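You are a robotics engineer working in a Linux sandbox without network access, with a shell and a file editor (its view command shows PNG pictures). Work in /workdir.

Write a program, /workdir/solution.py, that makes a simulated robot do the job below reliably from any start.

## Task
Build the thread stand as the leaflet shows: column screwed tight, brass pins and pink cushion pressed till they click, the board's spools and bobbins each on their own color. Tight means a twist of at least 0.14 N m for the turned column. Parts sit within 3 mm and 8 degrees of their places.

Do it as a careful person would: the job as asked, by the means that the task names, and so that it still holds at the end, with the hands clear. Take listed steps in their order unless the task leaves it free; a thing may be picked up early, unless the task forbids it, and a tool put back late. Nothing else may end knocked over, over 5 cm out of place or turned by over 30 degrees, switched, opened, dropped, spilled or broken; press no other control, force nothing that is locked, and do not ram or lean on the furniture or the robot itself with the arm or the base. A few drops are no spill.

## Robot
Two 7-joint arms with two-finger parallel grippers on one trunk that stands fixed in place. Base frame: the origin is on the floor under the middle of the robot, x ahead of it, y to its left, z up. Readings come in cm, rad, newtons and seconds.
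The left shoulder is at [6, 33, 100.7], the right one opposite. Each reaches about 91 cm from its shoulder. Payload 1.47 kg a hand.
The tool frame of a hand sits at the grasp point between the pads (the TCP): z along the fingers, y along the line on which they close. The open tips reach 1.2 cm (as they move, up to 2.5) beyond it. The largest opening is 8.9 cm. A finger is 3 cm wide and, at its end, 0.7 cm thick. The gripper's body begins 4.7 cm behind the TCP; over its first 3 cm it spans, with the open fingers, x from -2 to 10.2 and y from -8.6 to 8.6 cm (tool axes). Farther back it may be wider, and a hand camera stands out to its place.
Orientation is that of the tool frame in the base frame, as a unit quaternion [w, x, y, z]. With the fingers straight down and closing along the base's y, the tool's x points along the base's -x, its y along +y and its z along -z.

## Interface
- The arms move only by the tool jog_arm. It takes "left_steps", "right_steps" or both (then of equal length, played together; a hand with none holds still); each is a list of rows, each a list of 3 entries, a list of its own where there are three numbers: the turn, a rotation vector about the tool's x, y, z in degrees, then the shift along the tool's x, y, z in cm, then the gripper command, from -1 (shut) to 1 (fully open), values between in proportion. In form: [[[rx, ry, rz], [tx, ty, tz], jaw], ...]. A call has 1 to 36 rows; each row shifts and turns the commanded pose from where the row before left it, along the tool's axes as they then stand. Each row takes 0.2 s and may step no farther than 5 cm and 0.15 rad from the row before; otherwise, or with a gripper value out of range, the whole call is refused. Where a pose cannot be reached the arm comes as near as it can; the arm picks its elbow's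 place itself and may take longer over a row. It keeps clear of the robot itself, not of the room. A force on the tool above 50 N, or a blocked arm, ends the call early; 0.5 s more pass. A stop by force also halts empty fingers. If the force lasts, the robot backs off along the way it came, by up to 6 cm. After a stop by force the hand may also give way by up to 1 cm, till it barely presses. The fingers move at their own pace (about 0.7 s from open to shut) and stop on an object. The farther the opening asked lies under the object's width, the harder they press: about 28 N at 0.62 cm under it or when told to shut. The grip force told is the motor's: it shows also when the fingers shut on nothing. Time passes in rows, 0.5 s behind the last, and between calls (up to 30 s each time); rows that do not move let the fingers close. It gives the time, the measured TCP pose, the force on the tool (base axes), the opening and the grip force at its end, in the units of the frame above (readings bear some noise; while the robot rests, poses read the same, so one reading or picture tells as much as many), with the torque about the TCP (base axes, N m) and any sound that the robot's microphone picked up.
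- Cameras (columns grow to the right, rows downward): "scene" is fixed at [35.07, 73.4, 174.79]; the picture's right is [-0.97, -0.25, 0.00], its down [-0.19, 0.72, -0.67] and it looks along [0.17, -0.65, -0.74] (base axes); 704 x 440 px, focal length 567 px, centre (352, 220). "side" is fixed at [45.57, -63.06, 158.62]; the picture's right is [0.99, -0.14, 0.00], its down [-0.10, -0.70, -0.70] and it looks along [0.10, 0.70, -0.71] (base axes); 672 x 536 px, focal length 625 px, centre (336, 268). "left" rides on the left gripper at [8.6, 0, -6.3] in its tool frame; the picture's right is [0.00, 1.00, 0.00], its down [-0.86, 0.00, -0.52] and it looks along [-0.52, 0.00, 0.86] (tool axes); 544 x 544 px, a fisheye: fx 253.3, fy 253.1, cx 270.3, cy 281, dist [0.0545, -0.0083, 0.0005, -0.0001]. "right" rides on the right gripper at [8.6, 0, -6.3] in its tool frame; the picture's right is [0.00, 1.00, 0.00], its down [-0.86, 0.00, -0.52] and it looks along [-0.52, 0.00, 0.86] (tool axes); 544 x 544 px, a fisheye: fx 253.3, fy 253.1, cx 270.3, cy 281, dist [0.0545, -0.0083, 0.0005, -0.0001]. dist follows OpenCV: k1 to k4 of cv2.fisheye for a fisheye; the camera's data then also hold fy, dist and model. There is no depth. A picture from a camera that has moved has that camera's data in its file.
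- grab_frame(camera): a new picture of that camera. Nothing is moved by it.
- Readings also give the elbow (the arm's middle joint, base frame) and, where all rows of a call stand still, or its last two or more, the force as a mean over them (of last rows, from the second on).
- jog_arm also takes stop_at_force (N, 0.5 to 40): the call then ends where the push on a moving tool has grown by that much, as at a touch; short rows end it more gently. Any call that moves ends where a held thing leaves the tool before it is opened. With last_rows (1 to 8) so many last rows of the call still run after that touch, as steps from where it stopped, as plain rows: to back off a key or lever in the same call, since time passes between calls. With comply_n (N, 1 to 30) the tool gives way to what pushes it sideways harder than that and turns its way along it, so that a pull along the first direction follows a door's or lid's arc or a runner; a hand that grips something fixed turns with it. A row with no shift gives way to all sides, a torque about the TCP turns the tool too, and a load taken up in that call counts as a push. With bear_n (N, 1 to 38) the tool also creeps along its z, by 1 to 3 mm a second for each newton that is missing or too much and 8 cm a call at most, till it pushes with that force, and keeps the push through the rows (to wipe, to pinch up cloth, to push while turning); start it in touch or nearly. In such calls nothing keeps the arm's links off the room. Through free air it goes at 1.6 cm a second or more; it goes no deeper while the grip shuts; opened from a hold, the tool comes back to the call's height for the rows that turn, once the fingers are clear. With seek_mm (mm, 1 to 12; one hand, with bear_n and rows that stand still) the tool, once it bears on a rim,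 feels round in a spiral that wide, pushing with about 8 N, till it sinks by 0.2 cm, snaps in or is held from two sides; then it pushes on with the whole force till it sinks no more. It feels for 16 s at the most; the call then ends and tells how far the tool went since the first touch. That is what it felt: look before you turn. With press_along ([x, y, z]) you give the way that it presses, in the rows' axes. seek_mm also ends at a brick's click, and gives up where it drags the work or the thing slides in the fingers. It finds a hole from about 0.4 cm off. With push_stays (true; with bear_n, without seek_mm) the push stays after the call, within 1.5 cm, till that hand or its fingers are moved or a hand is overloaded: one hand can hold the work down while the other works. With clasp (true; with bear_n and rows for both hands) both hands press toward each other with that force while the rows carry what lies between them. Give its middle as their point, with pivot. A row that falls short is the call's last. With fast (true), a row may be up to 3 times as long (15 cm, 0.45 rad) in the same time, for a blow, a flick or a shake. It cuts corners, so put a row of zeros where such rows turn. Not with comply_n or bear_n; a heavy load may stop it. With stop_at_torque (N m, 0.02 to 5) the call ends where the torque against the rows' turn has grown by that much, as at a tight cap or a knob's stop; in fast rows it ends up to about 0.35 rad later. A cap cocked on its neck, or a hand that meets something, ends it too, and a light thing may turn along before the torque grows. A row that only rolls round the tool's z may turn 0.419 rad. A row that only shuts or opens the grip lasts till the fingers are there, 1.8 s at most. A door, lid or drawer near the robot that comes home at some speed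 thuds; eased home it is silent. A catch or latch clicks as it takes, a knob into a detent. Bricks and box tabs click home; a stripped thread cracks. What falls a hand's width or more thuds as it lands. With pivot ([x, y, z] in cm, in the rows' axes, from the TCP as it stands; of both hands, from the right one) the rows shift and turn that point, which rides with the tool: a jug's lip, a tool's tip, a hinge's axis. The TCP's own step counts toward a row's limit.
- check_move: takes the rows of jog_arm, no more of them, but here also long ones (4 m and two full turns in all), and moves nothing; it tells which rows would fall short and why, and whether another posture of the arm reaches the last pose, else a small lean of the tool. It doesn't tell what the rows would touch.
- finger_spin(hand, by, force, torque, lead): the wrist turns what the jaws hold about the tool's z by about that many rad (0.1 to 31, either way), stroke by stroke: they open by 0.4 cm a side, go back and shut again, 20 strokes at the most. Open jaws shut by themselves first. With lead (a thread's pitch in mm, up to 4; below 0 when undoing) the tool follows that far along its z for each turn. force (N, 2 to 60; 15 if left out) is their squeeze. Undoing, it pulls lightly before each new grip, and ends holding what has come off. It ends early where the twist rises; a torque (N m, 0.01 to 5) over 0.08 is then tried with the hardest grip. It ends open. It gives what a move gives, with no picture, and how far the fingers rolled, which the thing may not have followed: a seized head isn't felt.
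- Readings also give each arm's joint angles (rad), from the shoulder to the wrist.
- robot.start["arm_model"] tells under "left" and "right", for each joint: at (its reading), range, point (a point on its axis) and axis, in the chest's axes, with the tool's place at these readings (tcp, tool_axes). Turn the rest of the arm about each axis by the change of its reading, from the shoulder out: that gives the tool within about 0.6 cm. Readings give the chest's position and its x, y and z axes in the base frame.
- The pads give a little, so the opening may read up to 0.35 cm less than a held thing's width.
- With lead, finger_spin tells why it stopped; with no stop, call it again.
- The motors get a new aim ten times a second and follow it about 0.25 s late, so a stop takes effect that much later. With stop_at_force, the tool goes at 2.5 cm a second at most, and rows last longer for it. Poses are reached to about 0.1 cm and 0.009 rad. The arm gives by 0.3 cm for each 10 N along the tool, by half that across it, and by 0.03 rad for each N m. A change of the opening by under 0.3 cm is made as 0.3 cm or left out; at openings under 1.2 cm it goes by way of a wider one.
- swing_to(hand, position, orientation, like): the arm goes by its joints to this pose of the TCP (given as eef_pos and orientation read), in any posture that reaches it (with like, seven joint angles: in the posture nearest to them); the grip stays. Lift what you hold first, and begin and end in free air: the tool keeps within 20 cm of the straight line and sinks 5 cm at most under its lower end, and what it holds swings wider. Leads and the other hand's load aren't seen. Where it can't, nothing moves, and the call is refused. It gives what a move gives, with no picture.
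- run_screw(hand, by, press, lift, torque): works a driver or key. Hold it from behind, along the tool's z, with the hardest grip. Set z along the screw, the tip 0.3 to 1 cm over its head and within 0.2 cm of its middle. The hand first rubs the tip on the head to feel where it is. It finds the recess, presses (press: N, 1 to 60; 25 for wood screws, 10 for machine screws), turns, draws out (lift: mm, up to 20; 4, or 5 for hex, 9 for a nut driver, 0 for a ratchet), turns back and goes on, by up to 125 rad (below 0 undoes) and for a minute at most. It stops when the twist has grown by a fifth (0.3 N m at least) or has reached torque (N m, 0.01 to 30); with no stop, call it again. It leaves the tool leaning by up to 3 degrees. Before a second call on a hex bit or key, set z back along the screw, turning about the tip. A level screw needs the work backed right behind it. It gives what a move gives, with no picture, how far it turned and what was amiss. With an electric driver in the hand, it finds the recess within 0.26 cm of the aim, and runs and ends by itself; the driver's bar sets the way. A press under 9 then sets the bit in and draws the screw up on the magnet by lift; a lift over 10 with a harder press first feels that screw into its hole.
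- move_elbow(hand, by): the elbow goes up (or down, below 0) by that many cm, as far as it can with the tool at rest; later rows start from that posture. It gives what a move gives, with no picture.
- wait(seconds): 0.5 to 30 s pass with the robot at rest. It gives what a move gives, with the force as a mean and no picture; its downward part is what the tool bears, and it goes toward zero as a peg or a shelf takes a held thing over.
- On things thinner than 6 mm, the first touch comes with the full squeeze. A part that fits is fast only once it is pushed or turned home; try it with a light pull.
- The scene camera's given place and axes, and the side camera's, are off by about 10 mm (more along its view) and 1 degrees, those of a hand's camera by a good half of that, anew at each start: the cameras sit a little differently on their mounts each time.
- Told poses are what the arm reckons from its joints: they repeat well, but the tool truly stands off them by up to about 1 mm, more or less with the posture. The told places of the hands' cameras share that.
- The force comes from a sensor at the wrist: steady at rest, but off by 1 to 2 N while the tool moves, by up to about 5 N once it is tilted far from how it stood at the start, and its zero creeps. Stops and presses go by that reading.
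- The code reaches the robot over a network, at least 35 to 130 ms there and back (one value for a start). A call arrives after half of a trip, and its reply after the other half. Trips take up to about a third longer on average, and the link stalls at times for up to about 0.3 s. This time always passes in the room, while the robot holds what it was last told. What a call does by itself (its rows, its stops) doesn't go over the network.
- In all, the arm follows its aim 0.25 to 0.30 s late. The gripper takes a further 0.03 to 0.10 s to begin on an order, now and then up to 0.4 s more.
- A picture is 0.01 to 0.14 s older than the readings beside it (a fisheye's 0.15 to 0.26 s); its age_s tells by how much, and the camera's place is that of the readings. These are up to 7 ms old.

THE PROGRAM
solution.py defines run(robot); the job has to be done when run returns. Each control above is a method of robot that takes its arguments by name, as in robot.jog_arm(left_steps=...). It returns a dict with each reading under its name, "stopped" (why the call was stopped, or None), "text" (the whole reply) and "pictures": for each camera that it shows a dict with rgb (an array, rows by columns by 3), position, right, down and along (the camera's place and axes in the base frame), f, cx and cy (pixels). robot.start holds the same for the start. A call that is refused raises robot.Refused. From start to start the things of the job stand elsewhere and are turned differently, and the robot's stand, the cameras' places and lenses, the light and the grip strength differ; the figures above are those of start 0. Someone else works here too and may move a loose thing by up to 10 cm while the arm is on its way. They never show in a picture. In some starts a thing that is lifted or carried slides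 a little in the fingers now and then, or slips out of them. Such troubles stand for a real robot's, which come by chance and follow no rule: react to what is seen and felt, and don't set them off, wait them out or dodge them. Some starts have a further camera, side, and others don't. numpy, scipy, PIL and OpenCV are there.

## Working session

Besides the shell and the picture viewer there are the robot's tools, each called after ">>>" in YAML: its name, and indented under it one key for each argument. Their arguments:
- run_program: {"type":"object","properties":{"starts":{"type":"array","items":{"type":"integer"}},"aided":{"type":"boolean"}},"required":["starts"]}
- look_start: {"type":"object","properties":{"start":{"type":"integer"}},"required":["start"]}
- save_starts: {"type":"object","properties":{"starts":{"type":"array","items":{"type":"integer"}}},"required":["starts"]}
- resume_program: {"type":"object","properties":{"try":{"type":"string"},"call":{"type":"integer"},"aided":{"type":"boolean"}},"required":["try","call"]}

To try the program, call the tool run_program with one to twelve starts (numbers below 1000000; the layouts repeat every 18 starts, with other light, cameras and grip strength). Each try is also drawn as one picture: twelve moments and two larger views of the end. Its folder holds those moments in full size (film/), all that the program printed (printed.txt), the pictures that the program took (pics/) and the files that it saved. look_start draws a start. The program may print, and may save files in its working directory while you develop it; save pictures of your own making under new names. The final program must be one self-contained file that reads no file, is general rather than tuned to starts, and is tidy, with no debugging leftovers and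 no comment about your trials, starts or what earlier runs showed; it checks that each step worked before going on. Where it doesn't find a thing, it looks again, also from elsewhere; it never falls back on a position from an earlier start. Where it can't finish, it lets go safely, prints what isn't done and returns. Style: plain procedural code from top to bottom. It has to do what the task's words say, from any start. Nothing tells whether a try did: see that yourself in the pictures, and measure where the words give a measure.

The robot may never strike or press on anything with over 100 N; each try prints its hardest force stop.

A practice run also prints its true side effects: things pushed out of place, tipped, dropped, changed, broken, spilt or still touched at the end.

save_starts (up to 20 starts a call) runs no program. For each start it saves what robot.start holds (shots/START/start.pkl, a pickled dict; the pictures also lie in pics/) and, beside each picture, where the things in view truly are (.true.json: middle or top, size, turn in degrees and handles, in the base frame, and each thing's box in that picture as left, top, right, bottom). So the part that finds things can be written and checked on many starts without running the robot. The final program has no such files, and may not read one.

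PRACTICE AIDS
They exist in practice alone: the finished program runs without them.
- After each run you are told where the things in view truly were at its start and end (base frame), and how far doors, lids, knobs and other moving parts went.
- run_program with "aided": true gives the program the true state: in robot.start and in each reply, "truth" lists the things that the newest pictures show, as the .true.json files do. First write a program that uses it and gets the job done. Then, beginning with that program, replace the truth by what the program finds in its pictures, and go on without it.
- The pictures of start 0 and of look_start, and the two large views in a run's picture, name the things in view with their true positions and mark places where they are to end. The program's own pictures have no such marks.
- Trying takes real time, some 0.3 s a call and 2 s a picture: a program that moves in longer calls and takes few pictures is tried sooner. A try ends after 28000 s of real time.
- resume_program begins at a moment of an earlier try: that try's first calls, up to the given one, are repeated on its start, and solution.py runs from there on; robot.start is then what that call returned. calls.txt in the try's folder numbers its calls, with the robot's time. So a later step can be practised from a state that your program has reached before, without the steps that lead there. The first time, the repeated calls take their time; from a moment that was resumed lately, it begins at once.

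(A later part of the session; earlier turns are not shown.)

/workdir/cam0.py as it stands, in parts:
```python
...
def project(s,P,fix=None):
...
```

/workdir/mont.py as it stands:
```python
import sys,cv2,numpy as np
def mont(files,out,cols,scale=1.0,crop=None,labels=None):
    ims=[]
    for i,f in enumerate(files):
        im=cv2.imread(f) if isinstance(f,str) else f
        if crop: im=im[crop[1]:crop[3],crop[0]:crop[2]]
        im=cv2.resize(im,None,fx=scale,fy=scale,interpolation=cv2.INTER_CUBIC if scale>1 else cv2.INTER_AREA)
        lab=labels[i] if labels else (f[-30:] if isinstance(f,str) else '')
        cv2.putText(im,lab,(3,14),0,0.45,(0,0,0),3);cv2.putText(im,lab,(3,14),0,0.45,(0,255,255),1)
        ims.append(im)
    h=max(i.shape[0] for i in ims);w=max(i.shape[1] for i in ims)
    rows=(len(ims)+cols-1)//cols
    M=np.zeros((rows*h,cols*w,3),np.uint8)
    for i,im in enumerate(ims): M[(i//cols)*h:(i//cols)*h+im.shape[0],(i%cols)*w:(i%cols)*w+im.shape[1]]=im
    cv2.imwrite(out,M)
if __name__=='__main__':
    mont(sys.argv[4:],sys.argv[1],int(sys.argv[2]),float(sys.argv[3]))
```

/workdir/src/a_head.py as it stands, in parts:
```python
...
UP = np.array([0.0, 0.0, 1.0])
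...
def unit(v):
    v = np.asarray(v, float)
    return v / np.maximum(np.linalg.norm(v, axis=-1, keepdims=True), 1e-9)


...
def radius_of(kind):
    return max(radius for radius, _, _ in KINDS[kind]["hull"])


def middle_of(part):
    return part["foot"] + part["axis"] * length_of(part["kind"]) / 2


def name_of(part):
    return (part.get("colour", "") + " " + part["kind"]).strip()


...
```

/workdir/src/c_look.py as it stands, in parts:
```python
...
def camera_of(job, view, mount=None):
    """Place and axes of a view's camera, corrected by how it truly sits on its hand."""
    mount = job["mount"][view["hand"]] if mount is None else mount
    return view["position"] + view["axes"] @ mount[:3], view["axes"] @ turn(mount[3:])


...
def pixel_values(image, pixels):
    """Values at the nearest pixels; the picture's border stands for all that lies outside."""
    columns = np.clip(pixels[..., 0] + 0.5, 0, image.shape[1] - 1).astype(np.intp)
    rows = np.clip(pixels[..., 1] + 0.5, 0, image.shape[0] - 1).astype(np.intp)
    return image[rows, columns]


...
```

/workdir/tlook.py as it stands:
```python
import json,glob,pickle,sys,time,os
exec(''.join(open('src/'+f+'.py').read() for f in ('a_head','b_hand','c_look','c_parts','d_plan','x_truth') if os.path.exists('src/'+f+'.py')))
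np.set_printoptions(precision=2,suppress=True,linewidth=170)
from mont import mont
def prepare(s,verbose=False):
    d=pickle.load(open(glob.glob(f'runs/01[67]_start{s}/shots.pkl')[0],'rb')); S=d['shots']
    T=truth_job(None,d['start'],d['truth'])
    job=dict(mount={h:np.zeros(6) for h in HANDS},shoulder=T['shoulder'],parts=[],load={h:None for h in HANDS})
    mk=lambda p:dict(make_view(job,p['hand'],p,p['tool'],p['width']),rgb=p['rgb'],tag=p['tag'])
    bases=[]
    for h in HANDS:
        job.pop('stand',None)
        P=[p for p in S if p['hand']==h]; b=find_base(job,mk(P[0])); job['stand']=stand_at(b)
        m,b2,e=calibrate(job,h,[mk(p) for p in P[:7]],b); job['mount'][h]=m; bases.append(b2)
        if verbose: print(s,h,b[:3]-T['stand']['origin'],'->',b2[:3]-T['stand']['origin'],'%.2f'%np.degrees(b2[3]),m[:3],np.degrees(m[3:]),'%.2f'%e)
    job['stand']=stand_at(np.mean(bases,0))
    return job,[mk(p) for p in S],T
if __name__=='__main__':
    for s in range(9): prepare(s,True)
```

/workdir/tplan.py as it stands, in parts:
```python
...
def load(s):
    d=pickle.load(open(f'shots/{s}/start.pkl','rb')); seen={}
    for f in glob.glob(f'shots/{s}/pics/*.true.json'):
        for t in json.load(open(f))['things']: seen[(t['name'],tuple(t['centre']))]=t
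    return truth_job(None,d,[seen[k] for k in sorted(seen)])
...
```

>>> run_program:
  starts: [9,10,11,12,13,14,15,16,17]
  aided: true

```text
start 9: the program ran to its end; ended at 86 s after 68 calls; force stops 0; side effects: none; picture: runs/017_start9/film.png
truly, at the start (base frame, cm): green wooden spool middle [78.0, 35.1, 88.4], turned -132.0 degrees; green plastic bobbin middle [53.4, 12.5, 87.1], turned -44.0 degrees; red wooden spool middle [55.6, 29.7, 88.9], turned 151.0 degrees; red plastic bobbin middle [60.5, 22.7, 87.5], turned 70.0 degrees; blue wooden spool middle [63.5, 14.9, 88.9], turned -117.0 degrees; blue plastic bobbin middle [56.0, 19.2, 87.5], turned -118.0 degrees; yellow wooden spool middle [61.4, 33.2, 88.9], turned -126.0 degrees; yellow plastic bobbin middle [78.2, 30.1, 86.6], turned -107.0 degrees; cushion collar middle [64.4, -8.5, 87.7], turned -165.0 degrees; turned column middle [75.1, -24.5, 88.3], turned -13.0 degrees; brass pin middle [58.2, -8.5, 90.7], turned -90.0 degrees; brass pin middle [58.2, -13.3, 90.7], turned -90.0 degrees; brass pin middle [58.2, -18.1, 90.7], turned -90.0 degrees; brass pin middle [58.2, -22.9, 90.7], turned -90.0 degrees; pink cushion top middle [67.0, -16.4, 88.9], turned 108.0 degrees; thread stand base middle [64.0, 4.0, 88.5], turned -90.0 degrees
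truly, at the end (base frame, cm): green wooden spool middle [78.0, 35.1, 88.4], turned -132.0 degrees; green plastic bobbin middle [53.4, 12.5, 87.1], turned -44.0 degrees; red wooden spool middle [55.6, 29.7, 88.9], turned 151.0 degrees; red plastic bobbin middle [60.5, 22.7, 87.5], turned 70.0 degrees; blue wooden spool middle [63.5, 14.9, 88.9], turned -117.0 degrees; blue plastic bobbin middle [56.0, 19.2, 87.5], turned -118.0 degrees; yellow wooden spool middle [61.4, 33.2, 88.9], turned -126.0 degrees; yellow plastic bobbin middle [78.2, 30.1, 86.6], turned -107.0 degrees; cushion collar middle [64.4, -8.5, 87.7], turned -165.0 degrees; turned column middle [75.1, -24.5, 88.3], turned -13.0 degrees; brass pin middle [58.2, -8.5, 90.7], turned -90.0 degrees; brass pin middle [58.2, -13.3, 90.7], turned -90.0 degrees; brass pin middle [58.2, -18.1, 90.7], turned -90.0 degrees; brass pin middle [58.2, -22.9, 90.7], turned -90.0 degrees; pink cushion top middle [67.0, -16.4, 88.9], turned 108.0 degrees

start 10: the program ran to its end; ended at 85 s after 68 calls; force stops 0; side effects: none; picture: runs/017_start10/film.png
truly, at the start (base frame, cm): green wooden spool middle [71.6, 44.6, 87.5], turned 9.0 degrees; green plastic bobbin middle [70.9, 27.4, 87.5], turned 53.0 degrees; red wooden spool middle [76.1, 34.1, 88.9], turned -113.0 degrees; red plastic bobbin middle [54.3, 29.3, 87.5], turned -5.0 degrees; blue wooden spool middle [70.9, 33.6, 88.9], turned 106.0 degrees; blue plastic bobbin middle [52.8, 38.4, 86.9], turned -82.0 degrees; yellow wooden spool middle [65.5, 25.3, 88.9], turned -12.0 degrees; yellow plastic bobbin middle [60.5, 33.5, 87.5], turned -55.0 degrees; cushion collar middle [66.1, -15.4, 87.7], turned -48.0 degrees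; turned column middle [71.9, 20.9, 88.3], turned 5.0 degrees; brass pin middle [58.2, -3.5, 90.7], turned -90.0 degrees; brass pin middle [58.2, -8.3, 90.7], turned -90.0 degrees; brass pin middle [58.2, -13.1, 90.7], turned -90.0 degrees; brass pin middle [58.2, -17.9, 90.7], turned -90.0 degrees; pink cushion top middle [66.0, -23.5, 88.9], turned -173.0 degrees
truly, at the end (base frame, cm): green wooden spool middle [71.6, 44.6, 87.5], turned 9.0 degrees; green plastic bobbin middle [70.9, 27.4, 87.5], turned 53.0 degrees; red wooden spool middle [76.1, 34.1, 88.9], turned -113.0 degrees; red plastic bobbin middle [54.3, 29.3, 87.5], turned -5.0 degrees; blue wooden spool middle [70.9, 33.6, 88.9], turned 106.0 degrees; blue plastic bobbin middle [52.8, 38.4, 86.9], turned -82.0 degrees; yellow wooden spool middle [65.5, 25.3, 88.9], turned -12.0 degrees; yellow plastic bobbin middle [60.5, 33.5, 87.5], turned -55.0 degrees; cushion collar middle [66.1, -15.4, 87.7], turned -48.0 degrees; turned column middle [71.9, 20.9, 88.3], turned 5.0 degrees; brass pin middle [58.2, -3.5, 90.7], turned -90.0 degrees; brass pin middle [58.2, -8.3, 90.7], turned -90.0 degrees; brass pin middle [58.2, -13.1, 90.7], turned -90.0 degrees; brass pin middle [58.2, -17.9, 90.7], turned -90.0 degrees; pink cushion top middle [66.0, -23.5, 88.9], turned -173.0 degrees

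start 11: the program ran to its end; ended at 54 s after 107 calls; force stops 0; side effects: none; picture: runs/017_start11/film.png
truly, at the start (base frame, cm): green wooden spool middle [54.8, 40.9, 88.9], turned 70.0 degrees; green plastic bobbin middle [53.1, 35.9, 86.6], turned 18.0 degrees; red wooden spool middle [64.5, 32.6, 88.9], turned -54.0 degrees; red plastic bobbin middle [63.4, 41.2, 87.5], turned 76.0 degrees; blue wooden spool middle [55.0, 25.0, 88.9], turned -46.0 degrees; blue plastic bobbin middle [69.8, 26.5, 87.5], turned -57.0 degrees; yellow wooden spool middle [78.0, 37.5, 88.4], turned -87.0 degrees; yellow plastic bobbin middle [66.9, 21.2, 87.5], turned 5.0 degrees; cushion collar middle [65.7, -16.0, 87.7], turned -139.0 degrees; turned column middle [52.5, -1.9, 87.8], turned -44.0 degrees; brass pin middle [58.2, -3.5, 90.7], turned -90.0 degrees; brass pin middle [58.2, -8.3, 90.7], turned -90.0 degrees; brass pin middle [58.2, -13.1, 90.7], turned -90.0 degrees; brass pin middle [58.2, -17.9, 90.7], turned -90.0 degrees; pink cushion top middle [52.5, -22.5, 88.5], turned 7.0 degrees; thread stand base middle [64.0, 9.0, 88.5], turned -90.0 degrees
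truly, at the end (base frame, cm): green wooden spool middle [54.8, 40.9, 88.9], turned 70.0 degrees; green plastic bobbin middle [53.1, 35.9, 86.6], turned 18.0 degrees; red wooden spool middle [64.5, 32.6, 88.9], turned -54.0 degrees; red plastic bobbin middle [63.4, 41.2, 87.5], turned 76.0 degrees; blue wooden spool middle [55.0, 25.0, 88.9], turned -46.0 degrees; blue plastic bobbin middle [69.8, 26.5, 87.5], turned -57.0 degrees; yellow wooden spool middle [78.0, 37.5, 88.4], turned -87.0 degrees; yellow plastic bobbin middle [66.9, 21.2, 87.5], turned 5.0 degrees; cushion collar middle [65.7, -16.0, 87.7], turned -139.0 degrees; turned column middle [52.5, -1.9, 87.8], turned -44.0 degrees; brass pin middle [58.2, -3.5, 90.7], turned -90.0 degrees; brass pin middle [58.2, -8.3, 90.7], turned -90.0 degrees; brass pin middle [58.2, -13.1, 90.7], turned -90.0 degrees; brass pin middle [58.2, -17.9, 90.7], turned -90.0 degrees; pink cushion top middle [52.5, -22.5, 88.5], turned 7.0 degrees
left cal 100 22
left cal 0 45
left cal -100 22
left cal -40 25
left survey 2 9
left survey 2 21
left survey 2 33
left survey -11 33
left survey -11 17

start 12: the program ran to its end; ended at 87 s after 68 calls; force stops 0; side effects: none; picture: runs/017_start12/film.png
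truly, at the start (base frame, cm): green wooden spool middle [65.8, 33.9, 88.4], turned 104.0 degrees; green plastic bobbin middle [50.2, 20.0, 87.5], turned -70.0 degrees; red wooden spool middle [70.0, 26.2, 88.9], turned -41.0 degrees; red plastic bobbin middle [61.8, 8.4, 87.5], turned -48.0 degrees; blue wooden spool middle [49.2, 35.5, 87.5], turned 168.0 degrees; blue plastic bobbin middle [62.2, 20.7, 87.5], turned -48.0 degrees; yellow wooden spool middle [61.4, 14.2, 88.9], turned -81.0 degrees; yellow plastic bobbin middle [66.6, 15.0, 87.5], turned -89.0 degrees; cushion collar middle [48.0, -25.6, 87.4], turned -100.0 degrees; turned column middle [56.4, -29.3, 88.3], turned -7.0 degrees; brass pin middle [53.2, -13.5, 90.7], turned -90.0 degrees; brass pin middle [53.2, -18.3, 90.7], turned -90.0 degrees; brass pin middle [53.2, -23.1, 90.7], turned -90.0 degrees; brass pin middle [53.2, -27.9, 90.7], turned -90.0 degrees; pink cushion top middle [65.6, -26.6, 88.9], turned -66.0 degrees; thread stand base middle [59.0, -1.0, 88.5], turned -90.0 degrees
truly, at the end (base frame, cm): green wooden spool middle [65.8, 33.9, 88.4], turned 104.0 degrees; green plastic bobbin middle [50.2, 20.0, 87.5], turned -70.0 degrees; red wooden spool middle [70.0, 26.2, 88.9], turned -41.0 degrees; red plastic bobbin middle [61.8, 8.4, 87.5], turned -48.0 degrees; blue wooden spool middle [49.2, 35.5, 87.5], turned 168.0 degrees; blue plastic bobbin middle [62.2, 20.7, 87.5], turned -48.0 degrees; yellow wooden spool middle [61.4, 14.2, 88.9], turned -81.0 degrees; yellow plastic bobbin middle [66.6, 15.0, 87.5], turned -89.0 degrees; cushion collar middle [48.0, -25.6, 87.4], turned -100.0 degrees; turned column middle [56.4, -29.3, 88.3], turned -7.0 degrees; brass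 pin middle [53.2, -13.5, 90.7], turned -90.0 degrees; brass pin middle [53.2, -18.3, 90.7], turned -90.0 degrees; brass pin middle [53.2, -23.1, 90.7], turned -90.0 degrees; brass pin middle [53.2, -27.9, 90.7], turned -90.0 degrees; pink cushion top middle [65.6, -26.6, 88.9], turned -66.0 degrees

start 13: the program ran to its end; ended at 86 s after 68 calls; force stops 0; side effects: none; picture: runs/017_start13/film.png
truly, at the start (base frame, cm): green wooden spool middle [80.0, 28.9, 87.5], turned 73.0 degrees; green plastic bobbin middle [61.2, 16.5, 87.5], turned 49.0 degrees; red wooden spool middle [52.4, 15.3, 88.4], turned -178.0 degrees; red plastic bobbin middle [66.3, 17.3, 87.5], turned 109.0 degrees; blue wooden spool middle [69.2, 34.9, 88.9], turned 89.0 degrees; blue plastic bobbin middle [70.9, 15.4, 87.5], turned -78.0 degrees; yellow wooden spool middle [54.6, 35.8, 88.9], turned -40.0 degrees; yellow plastic bobbin middle [67.1, 30.4, 87.5], turned 80.0 degrees; cushion collar middle [56.3, -28.0, 87.7], turned 77.0 degrees; turned column middle [61.8, -10.4, 88.3], turned -11.0 degrees; brass pin middle [58.2, -8.5, 90.7], turned -90.0 degrees; brass pin middle [58.2, -13.3, 90.7], turned -90.0 degrees; brass pin middle [58.2, -18.1, 90.7], turned -90.0 degrees; brass pin middle [58.2, -22.9, 90.7], turned -90.0 degrees; pink cushion top middle [73.9, -22.7, 88.9], turned -94.0 degrees; thread stand base middle [64.0, 4.0, 88.5], turned -90.0 degrees
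truly, at the end (base frame, cm): green wooden spool middle [80.0, 28.9, 87.5], turned 73.0 degrees; green plastic bobbin middle [61.2, 16.5, 87.5], turned 49.0 degrees; red wooden spool middle [52.4, 15.3, 88.4], turned -178.0 degrees; red plastic bobbin middle [66.3, 17.3, 87.5], turned 109.0 degrees; blue wooden spool middle [69.2, 34.9, 88.9], turned 89.0 degrees; blue plastic bobbin middle [70.9, 15.4, 87.5], turned -78.0 degrees; yellow wooden spool middle [54.6, 35.8, 88.9], turned -40.0 degrees; yellow plastic bobbin middle [67.1, 30.4, 87.5], turned 80.0 degrees; cushion collar middle [56.3, -28.0, 87.7], turned 77.0 degrees; turned column middle [61.8, -10.4, 88.3], turned -11.0 degrees; brass pin middle [58.2, -8.5, 90.7], turned -90.0 degrees; brass pin middle [58.2, -13.3, 90.7], turned -90.0 degrees; brass pin middle [58.2, -18.1, 90.7], turned -90.0 degrees; brass pin middle [58.2, -22.9, 90.7], turned -90.0 degrees; pink cushion top middle [73.9, -22.7, 88.9], turned -94.0 degrees

start 14: the program ran to its end; ended at 82 s after 68 calls; force stops 0; side effects: none; picture: runs/017_start14/film.png
truly, at the start (base frame, cm): green wooden spool middle [70.3, 38.9, 88.4], turned -83.0 degrees; green plastic bobbin middle [71.1, 25.4, 87.5], turned 99.0 degrees; red wooden spool middle [79.8, 35.7, 88.9], turned 111.0 degrees; red plastic bobbin middle [60.4, 18.4, 87.5], turned -152.0 degrees; blue wooden spool middle [69.9, 20.7, 88.9], turned 133.0 degrees; blue plastic bobbin middle [60.1, 38.1, 86.6], turned 152.0 degrees; yellow wooden spool middle [56.1, 10.5, 87.5], turned 89.0 degrees; yellow plastic bobbin middle [62.8, 24.0, 87.5], turned 53.0 degrees; cushion collar middle [58.1, -12.7, 87.4], turned 13.0 degrees;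 turned column middle [69.8, -6.5, 88.3], turned 84.0 degrees; brass pin middle [63.2, -8.5, 90.7], turned -90.0 degrees; brass pin middle [63.2, -13.3, 90.7], turned -90.0 degrees; brass pin middle [63.2, -18.1, 90.7], turned -90.0 degrees; brass pin middle [63.2, -22.9, 90.7], turned -90.0 degrees; pink cushion top middle [80.0, -26.8, 88.9], turned 151.0 degrees
truly, at the end (base frame, cm): green wooden spool middle [70.3, 38.9, 88.4], turned -83.0 degrees; green plastic bobbin middle [71.1, 25.4, 87.5], turned 99.0 degrees; red wooden spool middle [79.8, 35.7, 88.9], turned 111.0 degrees; red plastic bobbin middle [60.4, 18.4, 87.5], turned -152.0 degrees; blue wooden spool middle [69.9, 20.7, 88.9], turned 133.0 degrees; blue plastic bobbin middle [60.1, 38.1, 86.6], turned 152.0 degrees; yellow wooden spool middle [56.1, 10.5, 87.5], turned 89.0 degrees; yellow plastic bobbin middle [62.8, 24.0, 87.5], turned 53.0 degrees; cushion collar middle [58.1, -12.7, 87.4], turned 13.0 degrees; turned column middle [69.8, -6.5, 88.3], turned 84.0 degrees; brass pin middle [63.2, -8.5, 90.7], turned -90.0 degrees; brass pin middle [63.2, -13.3, 90.7], turned -90.0 degrees; brass pin middle [63.2, -18.1, 90.7], turned -90.0 degrees; brass pin middle [63.2, -22.9, 90.7], turned -90.0 degrees; pink cushion top middle [80.0, -26.8, 88.9], turned 151.0 degrees

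start 15: the program ran to its end; ended at 83 s after 68 calls; force stops 0; side effects: none; picture: runs/017_start15/film.png
truly, at the start (base frame, cm): green wooden spool middle [52.2, 34.2, 88.9], turned -26.0 degrees; green plastic bobbin middle [51.3, 21.8, 87.5], turned 120.0 degrees; red wooden spool middle [54.7, 41.4, 88.9], turned -154.0 degrees; red plastic bobbin middle [68.0, 39.9, 87.5], turned -54.0 degrees; blue wooden spool middle [66.4, 24.7, 88.9], turned -26.0 degrees; blue plastic bobbin middle [47.4, 12.7, 86.6], turned -11.0 degrees; yellow wooden spool middle [58.5, 32.1, 88.9], turned 172.0 degrees; yellow plastic bobbin middle [72.7, 34.9, 86.6], turned -29.0 degrees; cushion collar middle [65.0, -4.2, 87.7], turned 18.0 degrees; turned column middle [68.5, -27.0, 87.4], turned 88.0 degrees; brass pin middle [53.2, -3.5, 90.7], turned -90.0 degrees; brass pin middle [53.2, -8.3, 90.7], turned -90.0 degrees; brass pin middle [53.2, -13.1, 90.7], turned -90.0 degrees; brass pin middle [53.2, -17.9, 90.7], turned -90.0 degrees; pink cushion top middle [67.3, -17.6, 88.9], turned -166.0 degrees; thread stand base middle [59.0, 9.0, 88.5], turned -90.0 degrees
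truly, at the end (base frame, cm): green wooden spool middle [52.2, 34.2, 88.9], turned -26.0 degrees; green plastic bobbin middle [51.3, 21.8, 87.5], turned 120.0 degrees; red wooden spool middle [54.7, 41.4, 88.9], turned -154.0 degrees; red plastic bobbin middle [68.0, 39.9, 87.5], turned -54.0 degrees; blue wooden spool middle [66.4, 24.7, 88.9], turned -26.0 degrees; blue plastic bobbin middle [47.4, 12.7, 86.6], turned -11.0 degrees; yellow wooden spool middle [58.5, 32.1, 88.9], turned 172.0 degrees; yellow plastic bobbin middle [72.7, 34.9, 86.6], turned -29.0 degrees; cushion collar middle [65.0, -4.2, 87.7], turned 18.0 degrees; turned column middle [68.5, -27.0, 87.4], turned 88.0 degrees; brass pin middle [53.2, -3.5, 90.7], turned -90.0 degrees; brass pin middle [53.2, -8.3, 90.7], turned -90.0 degrees; brass pin middle [53.2, -13.1, 90.7], turned -90.0 degrees; brass pin middle [53.2, -17.9, 90.7], turned -90.0 degrees; pink cushion top middle [67.3, -17.6, 88.9], turned -166.0 degrees

start 16: the program ran to its end; ended at 82 s after 68 calls; force stops 0; side effects: none; picture: runs/017_start16/film.png
truly, at the start (base frame, cm): green wooden spool middle [68.3, 13.0, 88.9], turned 172.0 degrees; green plastic bobbin middle [73.7, 18.1, 87.5], turned -162.0 degrees; red wooden spool middle [54.4, 24.7, 88.9], turned 126.0 degrees; red plastic bobbin middle [67.0, -17.2, 87.5], turned 146.0 degrees; blue wooden spool middle [66.4, 18.2, 88.9], turned 92.0 degrees; blue plastic bobbin middle [65.7, 6.3, 87.5], turned -135.0 degrees; yellow wooden spool middle [59.7, 13.1, 88.9], turned -133.0 degrees; yellow plastic bobbin middle [72.5, 22.4, 87.5], turned 144.0 degrees; cushion collar middle [67.2, -27.6, 87.7], turned 1.0 degrees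; turned column middle [61.5, -20.0, 88.3], turned -170.0 degrees; brass pin middle [58.2, -18.5, 90.7], turned -90.0 degrees; brass pin middle [58.2, -23.3, 90.7], turned -90.0 degrees; brass pin middle [58.2, -28.1, 90.7], turned -90.0 degrees; brass pin middle [58.2, -32.9, 90.7], turned -90.0 degrees; pink cushion top middle [64.8, -37.3, 88.9], turned 5.0 degrees; thread stand base middle [64.0, -6.0, 88.5], turned -90.0 degrees
truly, at the end (base frame, cm): green wooden spool middle [68.3, 13.0, 88.9], turned 172.0 degrees; green plastic bobbin middle [73.7, 18.1, 87.5], turned -162.0 degrees; red wooden spool middle [54.4, 24.7, 88.9], turned 126.0 degrees; red plastic bobbin middle [67.0, -17.2, 87.5], turned 146.0 degrees; blue wooden spool middle [66.4, 18.2, 88.9], turned 92.0 degrees; blue plastic bobbin middle [65.7, 6.3, 87.5], turned -135.0 degrees; yellow wooden spool middle [59.7, 13.1, 88.9], turned -133.0 degrees; yellow plastic bobbin middle [72.5, 22.4, 87.5], turned 144.0 degrees; cushion collar middle [67.2, -27.6, 87.7], turned 1.0 degrees; turned column middle [61.5, -20.0, 88.3], turned -170.0 degrees; brass pin middle [58.2, -18.5, 90.7], turned -90.0 degrees; brass pin middle [58.2, -23.3, 90.7], turned -90.0 degrees; brass pin middle [58.2, -28.1, 90.7], turned -90.0 degrees; brass pin middle [58.2, -32.9, 90.7], turned -90.0 degrees; pink cushion top middle [64.8, -37.3, 88.9], turned 5.0 degrees

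start 17: the program ran to its end; ended at 85 s after 68 calls; force stops 0; side effects: none; picture: runs/017_start17/film.png
truly, at the start (base frame, cm): green wooden spool middle [49.4, 21.7, 88.9], turned 48.0 degrees; green plastic bobbin middle [60.3, 16.5, 87.5], turned -157.0 degrees; red wooden spool middle [73.7, 24.5, 88.0], turned 45.0 degrees; red plastic bobbin middle [47.5, -14.2, 86.9], turned 86.0 degrees; blue wooden spool middle [64.9, 29.0, 88.9], turned -25.0 degrees; blue plastic bobbin middle [73.5, 30.6, 86.6], turned 18.0 degrees; yellow wooden spool middle [45.9, 2.7, 87.5], turned -90.0 degrees; yellow plastic bobbin middle [60.5, 23.7, 87.5], turned 80.0 degrees; cushion collar middle [48.0, -21.5, 87.4], turned -1.0 degrees; turned column middle [64.4, 11.2, 88.3], turned -22.0 degrees; brass pin middle [53.2, -13.5, 90.7], turned -90.0 degrees; brass pin middle [53.2, -18.3, 90.7], turned -90.0 degrees; brass pin middle [53.2, -23.1, 90.7], turned -90.0 degrees; brass pin middle [53.2, -27.9, 90.7], turned -90.0 degrees; pink cushion top middle [60.5, -23.8, 88.9], turned 43.0 degrees; thread stand base middle [59.0, -1.0, 88.5], turned -90.0 degrees
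truly, at the end (base frame, cm): green wooden spool middle [49.4, 21.7, 88.9], turned 48.0 degrees; green plastic bobbin middle [60.3, 16.5, 87.5], turned -157.0 degrees; red wooden spool middle [73.7, 24.5, 88.0], turned 45.0 degrees; red plastic bobbin middle [47.5, -14.2, 86.9], turned 86.0 degrees; blue wooden spool middle [64.9, 29.0, 88.9], turned -25.0 degrees; blue plastic bobbin middle [73.5, 30.6, 86.6], turned 18.0 degrees; yellow wooden spool middle [45.9, 2.7, 87.5], turned -90.0 degrees; yellow plastic bobbin middle [60.5, 23.7, 87.5], turned 80.0 degrees; cushion collar middle [48.0, -21.5, 87.4], turned -1.0 degrees; turned column middle [64.4, 11.2, 88.3], turned -22.0 degrees; brass pin middle [53.2, -13.5, 90.7], turned -90.0 degrees; brass pin middle [53.2, -18.3, 90.7], turned -90.0 degrees; brass pin middle [53.2, -23.1, 90.7], turned -90.0 degrees; brass pin middle [53.2, -27.9, 90.7], turned -90.0 degrees; pink cushion top middle [60.5, -23.8, 88.9], turned 43.0 degrees
```

```bash
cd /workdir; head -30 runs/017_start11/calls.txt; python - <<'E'
import pickle,numpy as np
d=pickle.load(open('runs/017_start11/shots.pkl','rb'))
print(d['start']['left_joint angles'],d['start']['left_eef_pos'],d['start']['left_orientation'])
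print(d['shots'][0]['tool'])
import glob
for s in range(18):
    d=pickle.load(open(f'shots/{s}/start.pkl','rb'))
    print(s,d['left_eef_pos'],d['left_joint angles'],d['right_eef_pos'],d['right_joint angles'],d['chest position'])
print(d['arm_model']['left'])
E
```

```text
1 0.1 s check_move
2 0.3 s check_move
3 0.4 s check_move
4 0.5 s check_move
5 0.7 s check_move
6 0.8 s check_move
7 0.9 s check_move
8 7.2 s jog_arm
9 7.3 s check_move
10 7.5 s check_move
11 7.6 s check_move
12 7.8 s check_move
13 7.9 s check_move
14 8.0 s check_move
15 8.2 s grab_frame
16 8.3 s check_move
17 8.5 s check_move
18 8.6 s check_move
19 8.7 s check_move
20 8.9 s check_move
21 9.0 s check_move
22 9.2 s check_move
23 9.3 s check_move
24 9.4 s check_move
25 9.6 s check_move
26 9.7 s check_move
27 9.9 s check_move
28 10.0 s check_move
29 10.2 s check_move
30 10.3 s check_move
[-1.004, -0.848, 0.525, 2.056, 0.401, 1.84, 2.616] [33.04, 32.38, 114.75] [0.0, 0.0, 1.0, 0.0]
(array([ 33.05,  32.38, 114.75]), array([[-1.,  0.,  0.],
       [ 0.,  1.,  0.],
       [ 0.,  0., -1.]]))
0 [36.32, 59.16, 111.91] [-0.693, -0.248, -0.016, 1.864, -0.003, 1.525, 2.435] [35.88, -15.69, 117.8] [1.225, -0.445, -0.483, 1.796, -0.206, 1.744, -2.395] [-0.0, -0.0, 100.7]
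1 [37.74, 10.42, 117.89] [0.864, -0.236, -0.199, 1.669, -0.047, 1.703, -2.478] [34.33, -61.33, 117.36] [-0.651, -0.202, -0.113, 1.658, -0.023, 1.684, 2.377] [0.0, -0.01, 100.7]
2 [37.26, 12.2, 115.32] [0.96, -0.321, -0.29, 1.815, -0.091, 1.635, -2.463] [34.92, -60.72, 112.76] [-0.639, -0.244, -0.106, 1.834, -0.026, 1.55, 2.402] [0.01, 0.02, 100.71]
3 [34.24, 18.9, 114.26] [1.244, -0.616, -0.497, 1.997, -0.281, 1.696, -2.356] [47.34, -63.91, 114.03] [-0.279, 0.194, -0.431, 1.321, 0.082, 1.644, 2.445] [0.01, 0.0, 100.69]
4 [35.93, 15.65, 121.52] [1.035, -0.349, -0.361, 1.635, -0.126, 1.834, -2.478] [45.74, -65.96, 109.03] [-0.473, 0.141, -0.244, 1.522, 0.035, 1.482, 2.424] [0.01, 0.02, 100.7]
5 [30.71, 24.32, 119.38] [1.182, -0.728, -0.422, 1.902, -0.291, 1.906, -2.382] [39.73, -54.58, 111.85] [-0.815, -0.255, 0.208, 1.866, 0.051, 1.527, 2.524] [-0.01, 0.01, 100.7]
6 [38.17, 8.76, 114.04] [0.89, -0.232, -0.204, 1.78, -0.047, 1.588, -2.452] [30.91, -64.37, 112.58] [-0.665, -0.25, -0.197, 1.841, -0.049, 1.546, 2.286] [0.0, -0.02, 100.7]
7 [31.72, 22.92, 115.33] [0.998, -0.693, -0.358, 2.044, -0.229, 1.752, -2.466] [36.8, -13.34, 114.53] [1.052, -0.377, -0.367, 1.873, -0.133, 1.623, -2.44] [0.0, -0.01, 100.71]
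8 [34.39, 18.71, 118.92] [1.183, -0.524, -0.45, 1.815, -0.227, 1.803, -2.407] [37.66, -10.75, 114.07] [0.92, -0.288, -0.248, 1.827, -0.07, 1.593, -2.461] [0.0, -0.0, 100.73]
9 [34.92, 17.67, 121.61] [1.168, -0.44, -0.443, 1.679, -0.192, 1.859, -2.435] [38.03, -9.32, 120.12] [0.693, -0.171, -0.047, 1.545, -0.009, 1.77, -2.498] [-0.0, 0.01, 100.69]
10 [33.97, 31.52, 113.49] [1.033, -0.819, -0.534, 2.087, -0.393, 1.782, -2.576] [41.85, -50.91, 111.14] [-1.426, -0.382, 0.764, 1.881, 0.26, 1.543, 2.436] [-0.01, -0.02, 100.7]
11 [33.04, 32.38, 114.75] [-1.004, -0.848, 0.525, 2.056, 0.401, 1.84, 2.616] [39.15, -1.13, 115.47] [0.674, -0.019, 0.091, 1.522, 0.002, 1.637, -2.377] [0.01, 0.01, 100.71]
12 [37.09, 12.58, 114.1] [1.08, -0.36, -0.384, 1.871, -0.133, 1.607, -2.428] [37.36, -11.83, 119.97] [0.89, -0.25, -0.234, 1.616, -0.059, 1.766, -2.491] [0.0, -0.01, 100.71]
13 [35.06, 17.46, 121.78] [0.934, -0.393, -0.298, 1.67, -0.119, 1.845, -2.517] [38.43, -7.73, 120.6] [0.583, -0.122, 0.07, 1.478, 0.007, 1.784, -2.485] [0.01, 0.02, 100.69]
14 [31.95, 63.51, 114.22] [-0.552, -0.243, -0.262, 1.782, -0.063, 1.593, 2.335] [38.25, -56.77, 111.38] [-0.801, -0.255, 0.14, 1.883, 0.035, 1.511, 2.475] [-0.0, -0.02, 100.7]
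15 [28.89, 65.87, 116.21] [-0.737, -0.216, -0.188, 1.703, -0.04, 1.651, 2.217] [38.7, -5.92, 112.44] [0.609, -0.166, 0.073, 1.768, 0.012, 1.538, -2.463] [-0.0, 0.0, 100.71]
16 [37.35, 11.77, 117.34] [0.794, -0.276, -0.157, 1.726, -0.042, 1.689, -2.505] [31.83, -63.6, 112.35] [-0.468, -0.262, -0.335, 1.847, -0.086, 1.543, 2.351] [0.01, 0.02, 100.71]
17 [36.04, 15.37, 119.71] [1.162, -0.393, -0.443, 1.71, -0.168, 1.785, -2.428] [35.58, -16.27, 114.03] [1.208, -0.513, -0.48, 1.955, -0.23, 1.648, -2.377] [0.0, -0.0, 100.7]
{'at': [1.16169, -0.39218, -0.44296, 1.7099, -0.16825, 1.78582, -2.42828], 'range': [[-3.05433, 3.05433], [-2.02458, 2.05949], [-3.05433, 3.05433], [-0.05236, 3.15905], [-3.05433, 3.05433], [-1.65806, 3.10669], [-3.05433, 3.05433]], 'point': [[6.0, 33.0, 0.0], [6.0, 33.0, 0.0], [1.54, 43.28, 27.07], [5.35, 40.15, 28.89], [30.29, 20.34, 43.67], [30.29, 20.34, 43.67], [36.05, 15.37, 33.98]], 'axis': [[0.0, 0.0, -1.0], [0.9175, 0.3978, 0.0], [0.1521, -0.3507, -0.9241], [0.6713, 0.7228, -0.1639], [-0.7395, 0.6383, -0.2138], [0.6535, 0.7569, -0.0002], [-0.0002, 0.0005, 1.0]], 'slides': [False, False, False, False, False, False, False], 'tcp': [36.05, 15.36, 19.0], 'tool_axes': [[-1.0, -0.0011, -0.0002], [-0.0011, 1.0, -0.0005], [0.0002, -0.0005, -1.0]]}
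```

View /workdir/runs/017_start11/film.png

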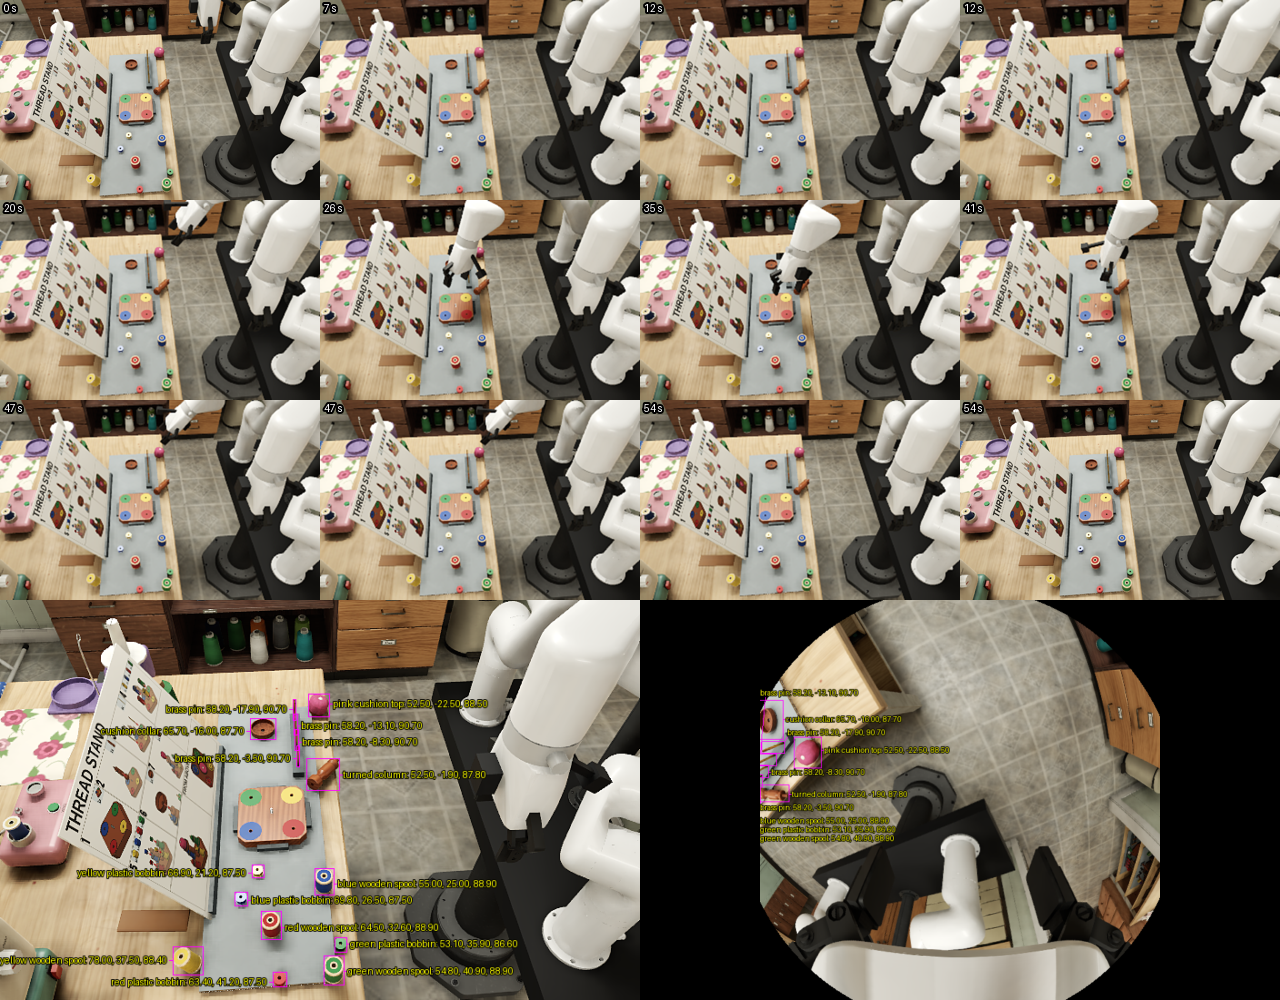

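```bash
cd /workdir; python - <<'E'
import pickle,cv2
from mont import mont
d=pickle.load(open('runs/017_start12/shots.pkl','rb'))
S=[p for p in d['shots'] if p['tag']=='survey']
mont([p['rgb'][:,:,::-1].copy() for p in S[:5]+S[5:8]+S[9:]],'v/a.png',3,1.0,crop=(0,0,544,440),labels=[p['hand'] for p in S])
E
```

```text
(no output)
```

View /workdir/v/a.png

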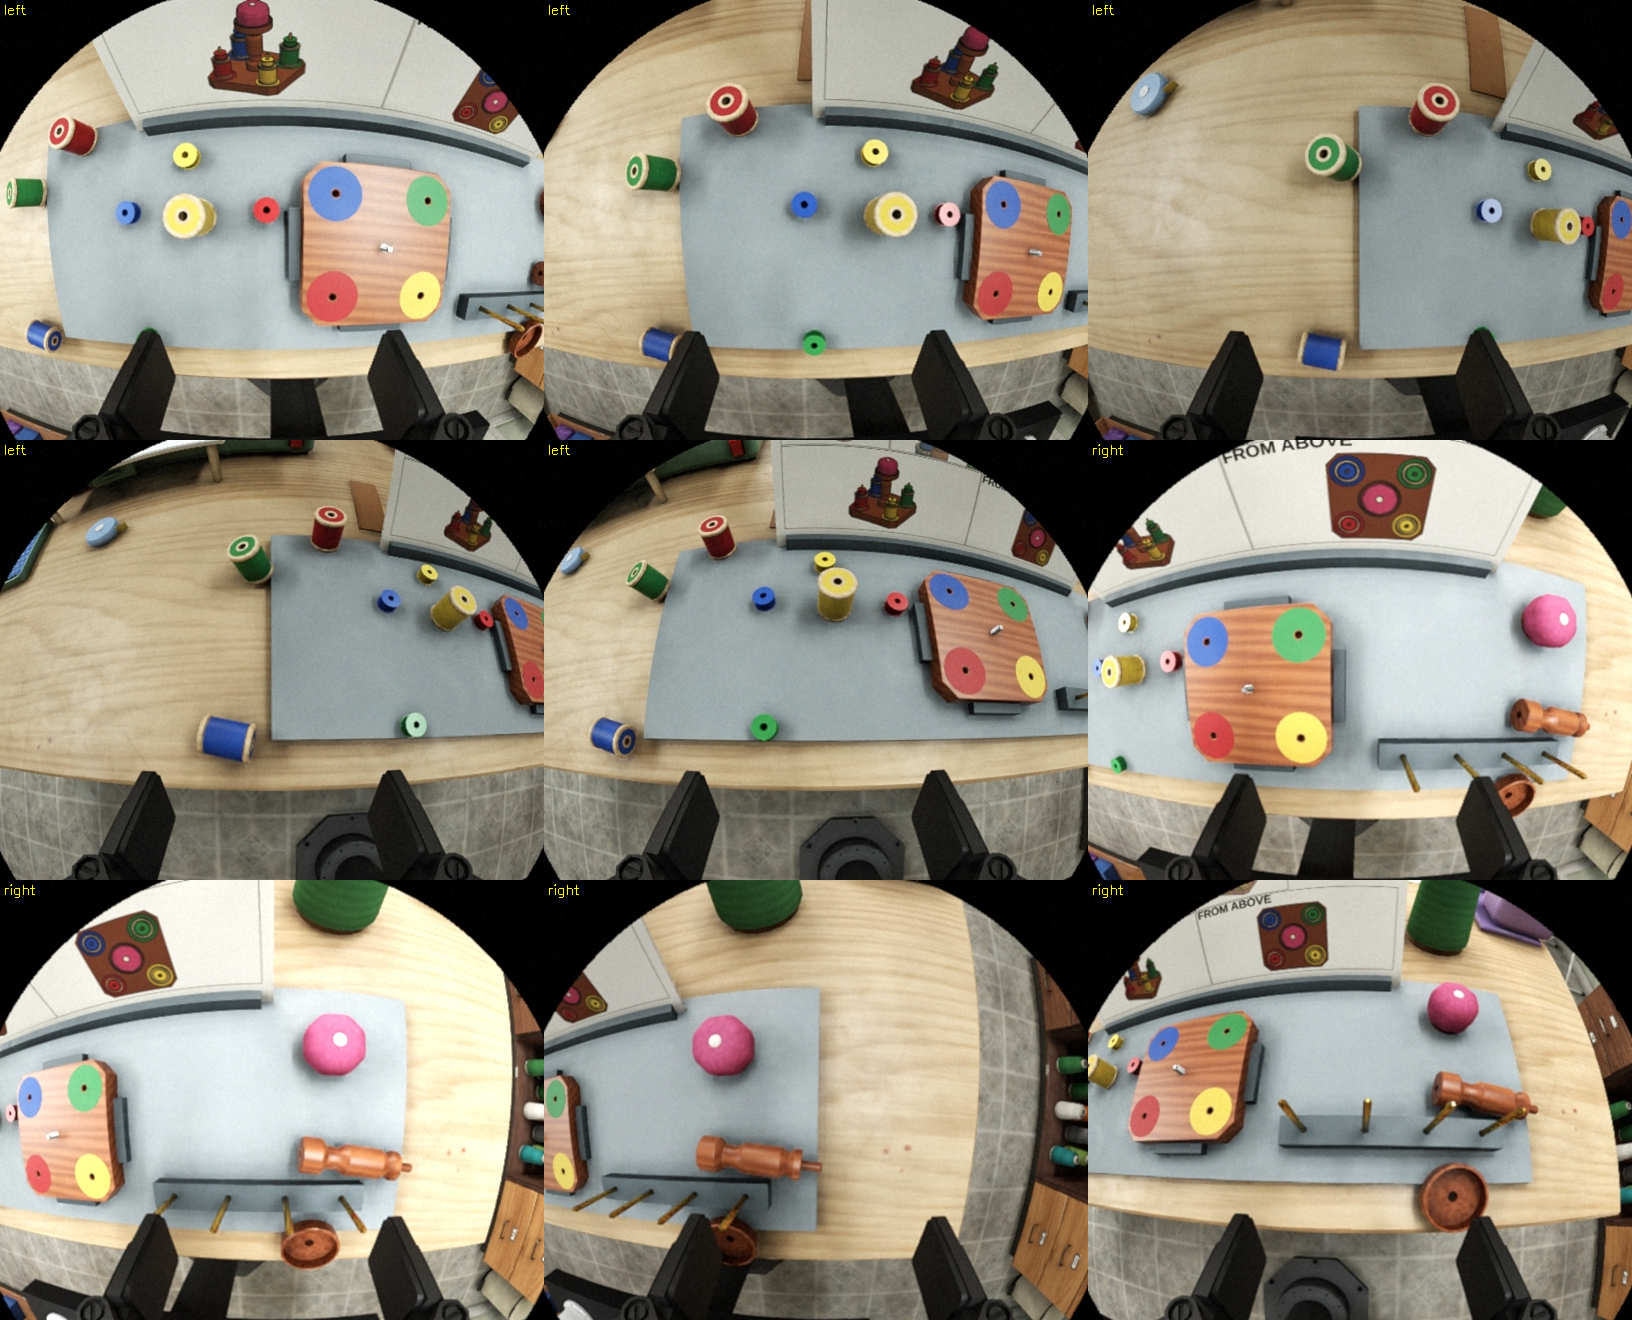

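```bash
cd /workdir; cat > tzoom.py <<'E'
exec(open('tlook.py').read().split("if __name__")[0])
def pinhole(job,v,centre,half=3.0,size=300,up=UP):
    cam=camera_of(job,v); z=unit(centre-cam[0]); x=unit(np.cross(z,up)); y=np.cross(z,x)
    g=(np.arange(size)+.5)/size*2*half-half
    P=centre+g[None,:,None]*x+g[:,None,None]*y
    px=project(v,cam,P).astype(np.float32)
    im=cv2.remap(v['rgb'],px[...,0],px[...,1],cv2.INTER_CUBIC)[:,:,::-1].copy()
    def to(p):
        d=p-cam[0]; q=cam[0]+d*(np.dot(centre-cam[0],z)/(d@z))[...,None]-centre
        return np.stack([q@x,q@y],-1)/half*size/2+size/2-.5
    return im,to
def best_views(job,V,p,n=3):
    m=middle_of(p); c=[v for v in V if pixel_values(v['clear'],project(v,camera_of(job,v),m))]
    return sorted(c,key=lambda v:np.linalg.norm(camera_of(job,v)[0]-m))[:n]
E
python - <<'E'
exec(open('/workdir/tzoom.py').read())
job,V,T=prepare(12)
ims=[];lab=[]
for p in T['parts']:
    if name_of(p) in('blue spool','red spool','blue bobbin','yellow bobbin','collar','cushion'):
        for v in best_views(job,V,p,5)[::2]:
            ims.append(pinhole(job,v,middle_of(p),radius_of(p['kind'])*1.6,260)[0]);lab.append(name_of(p))
mont(ims,'v/a.png',6,labels=lab)
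E
```

```text
(no output)
```

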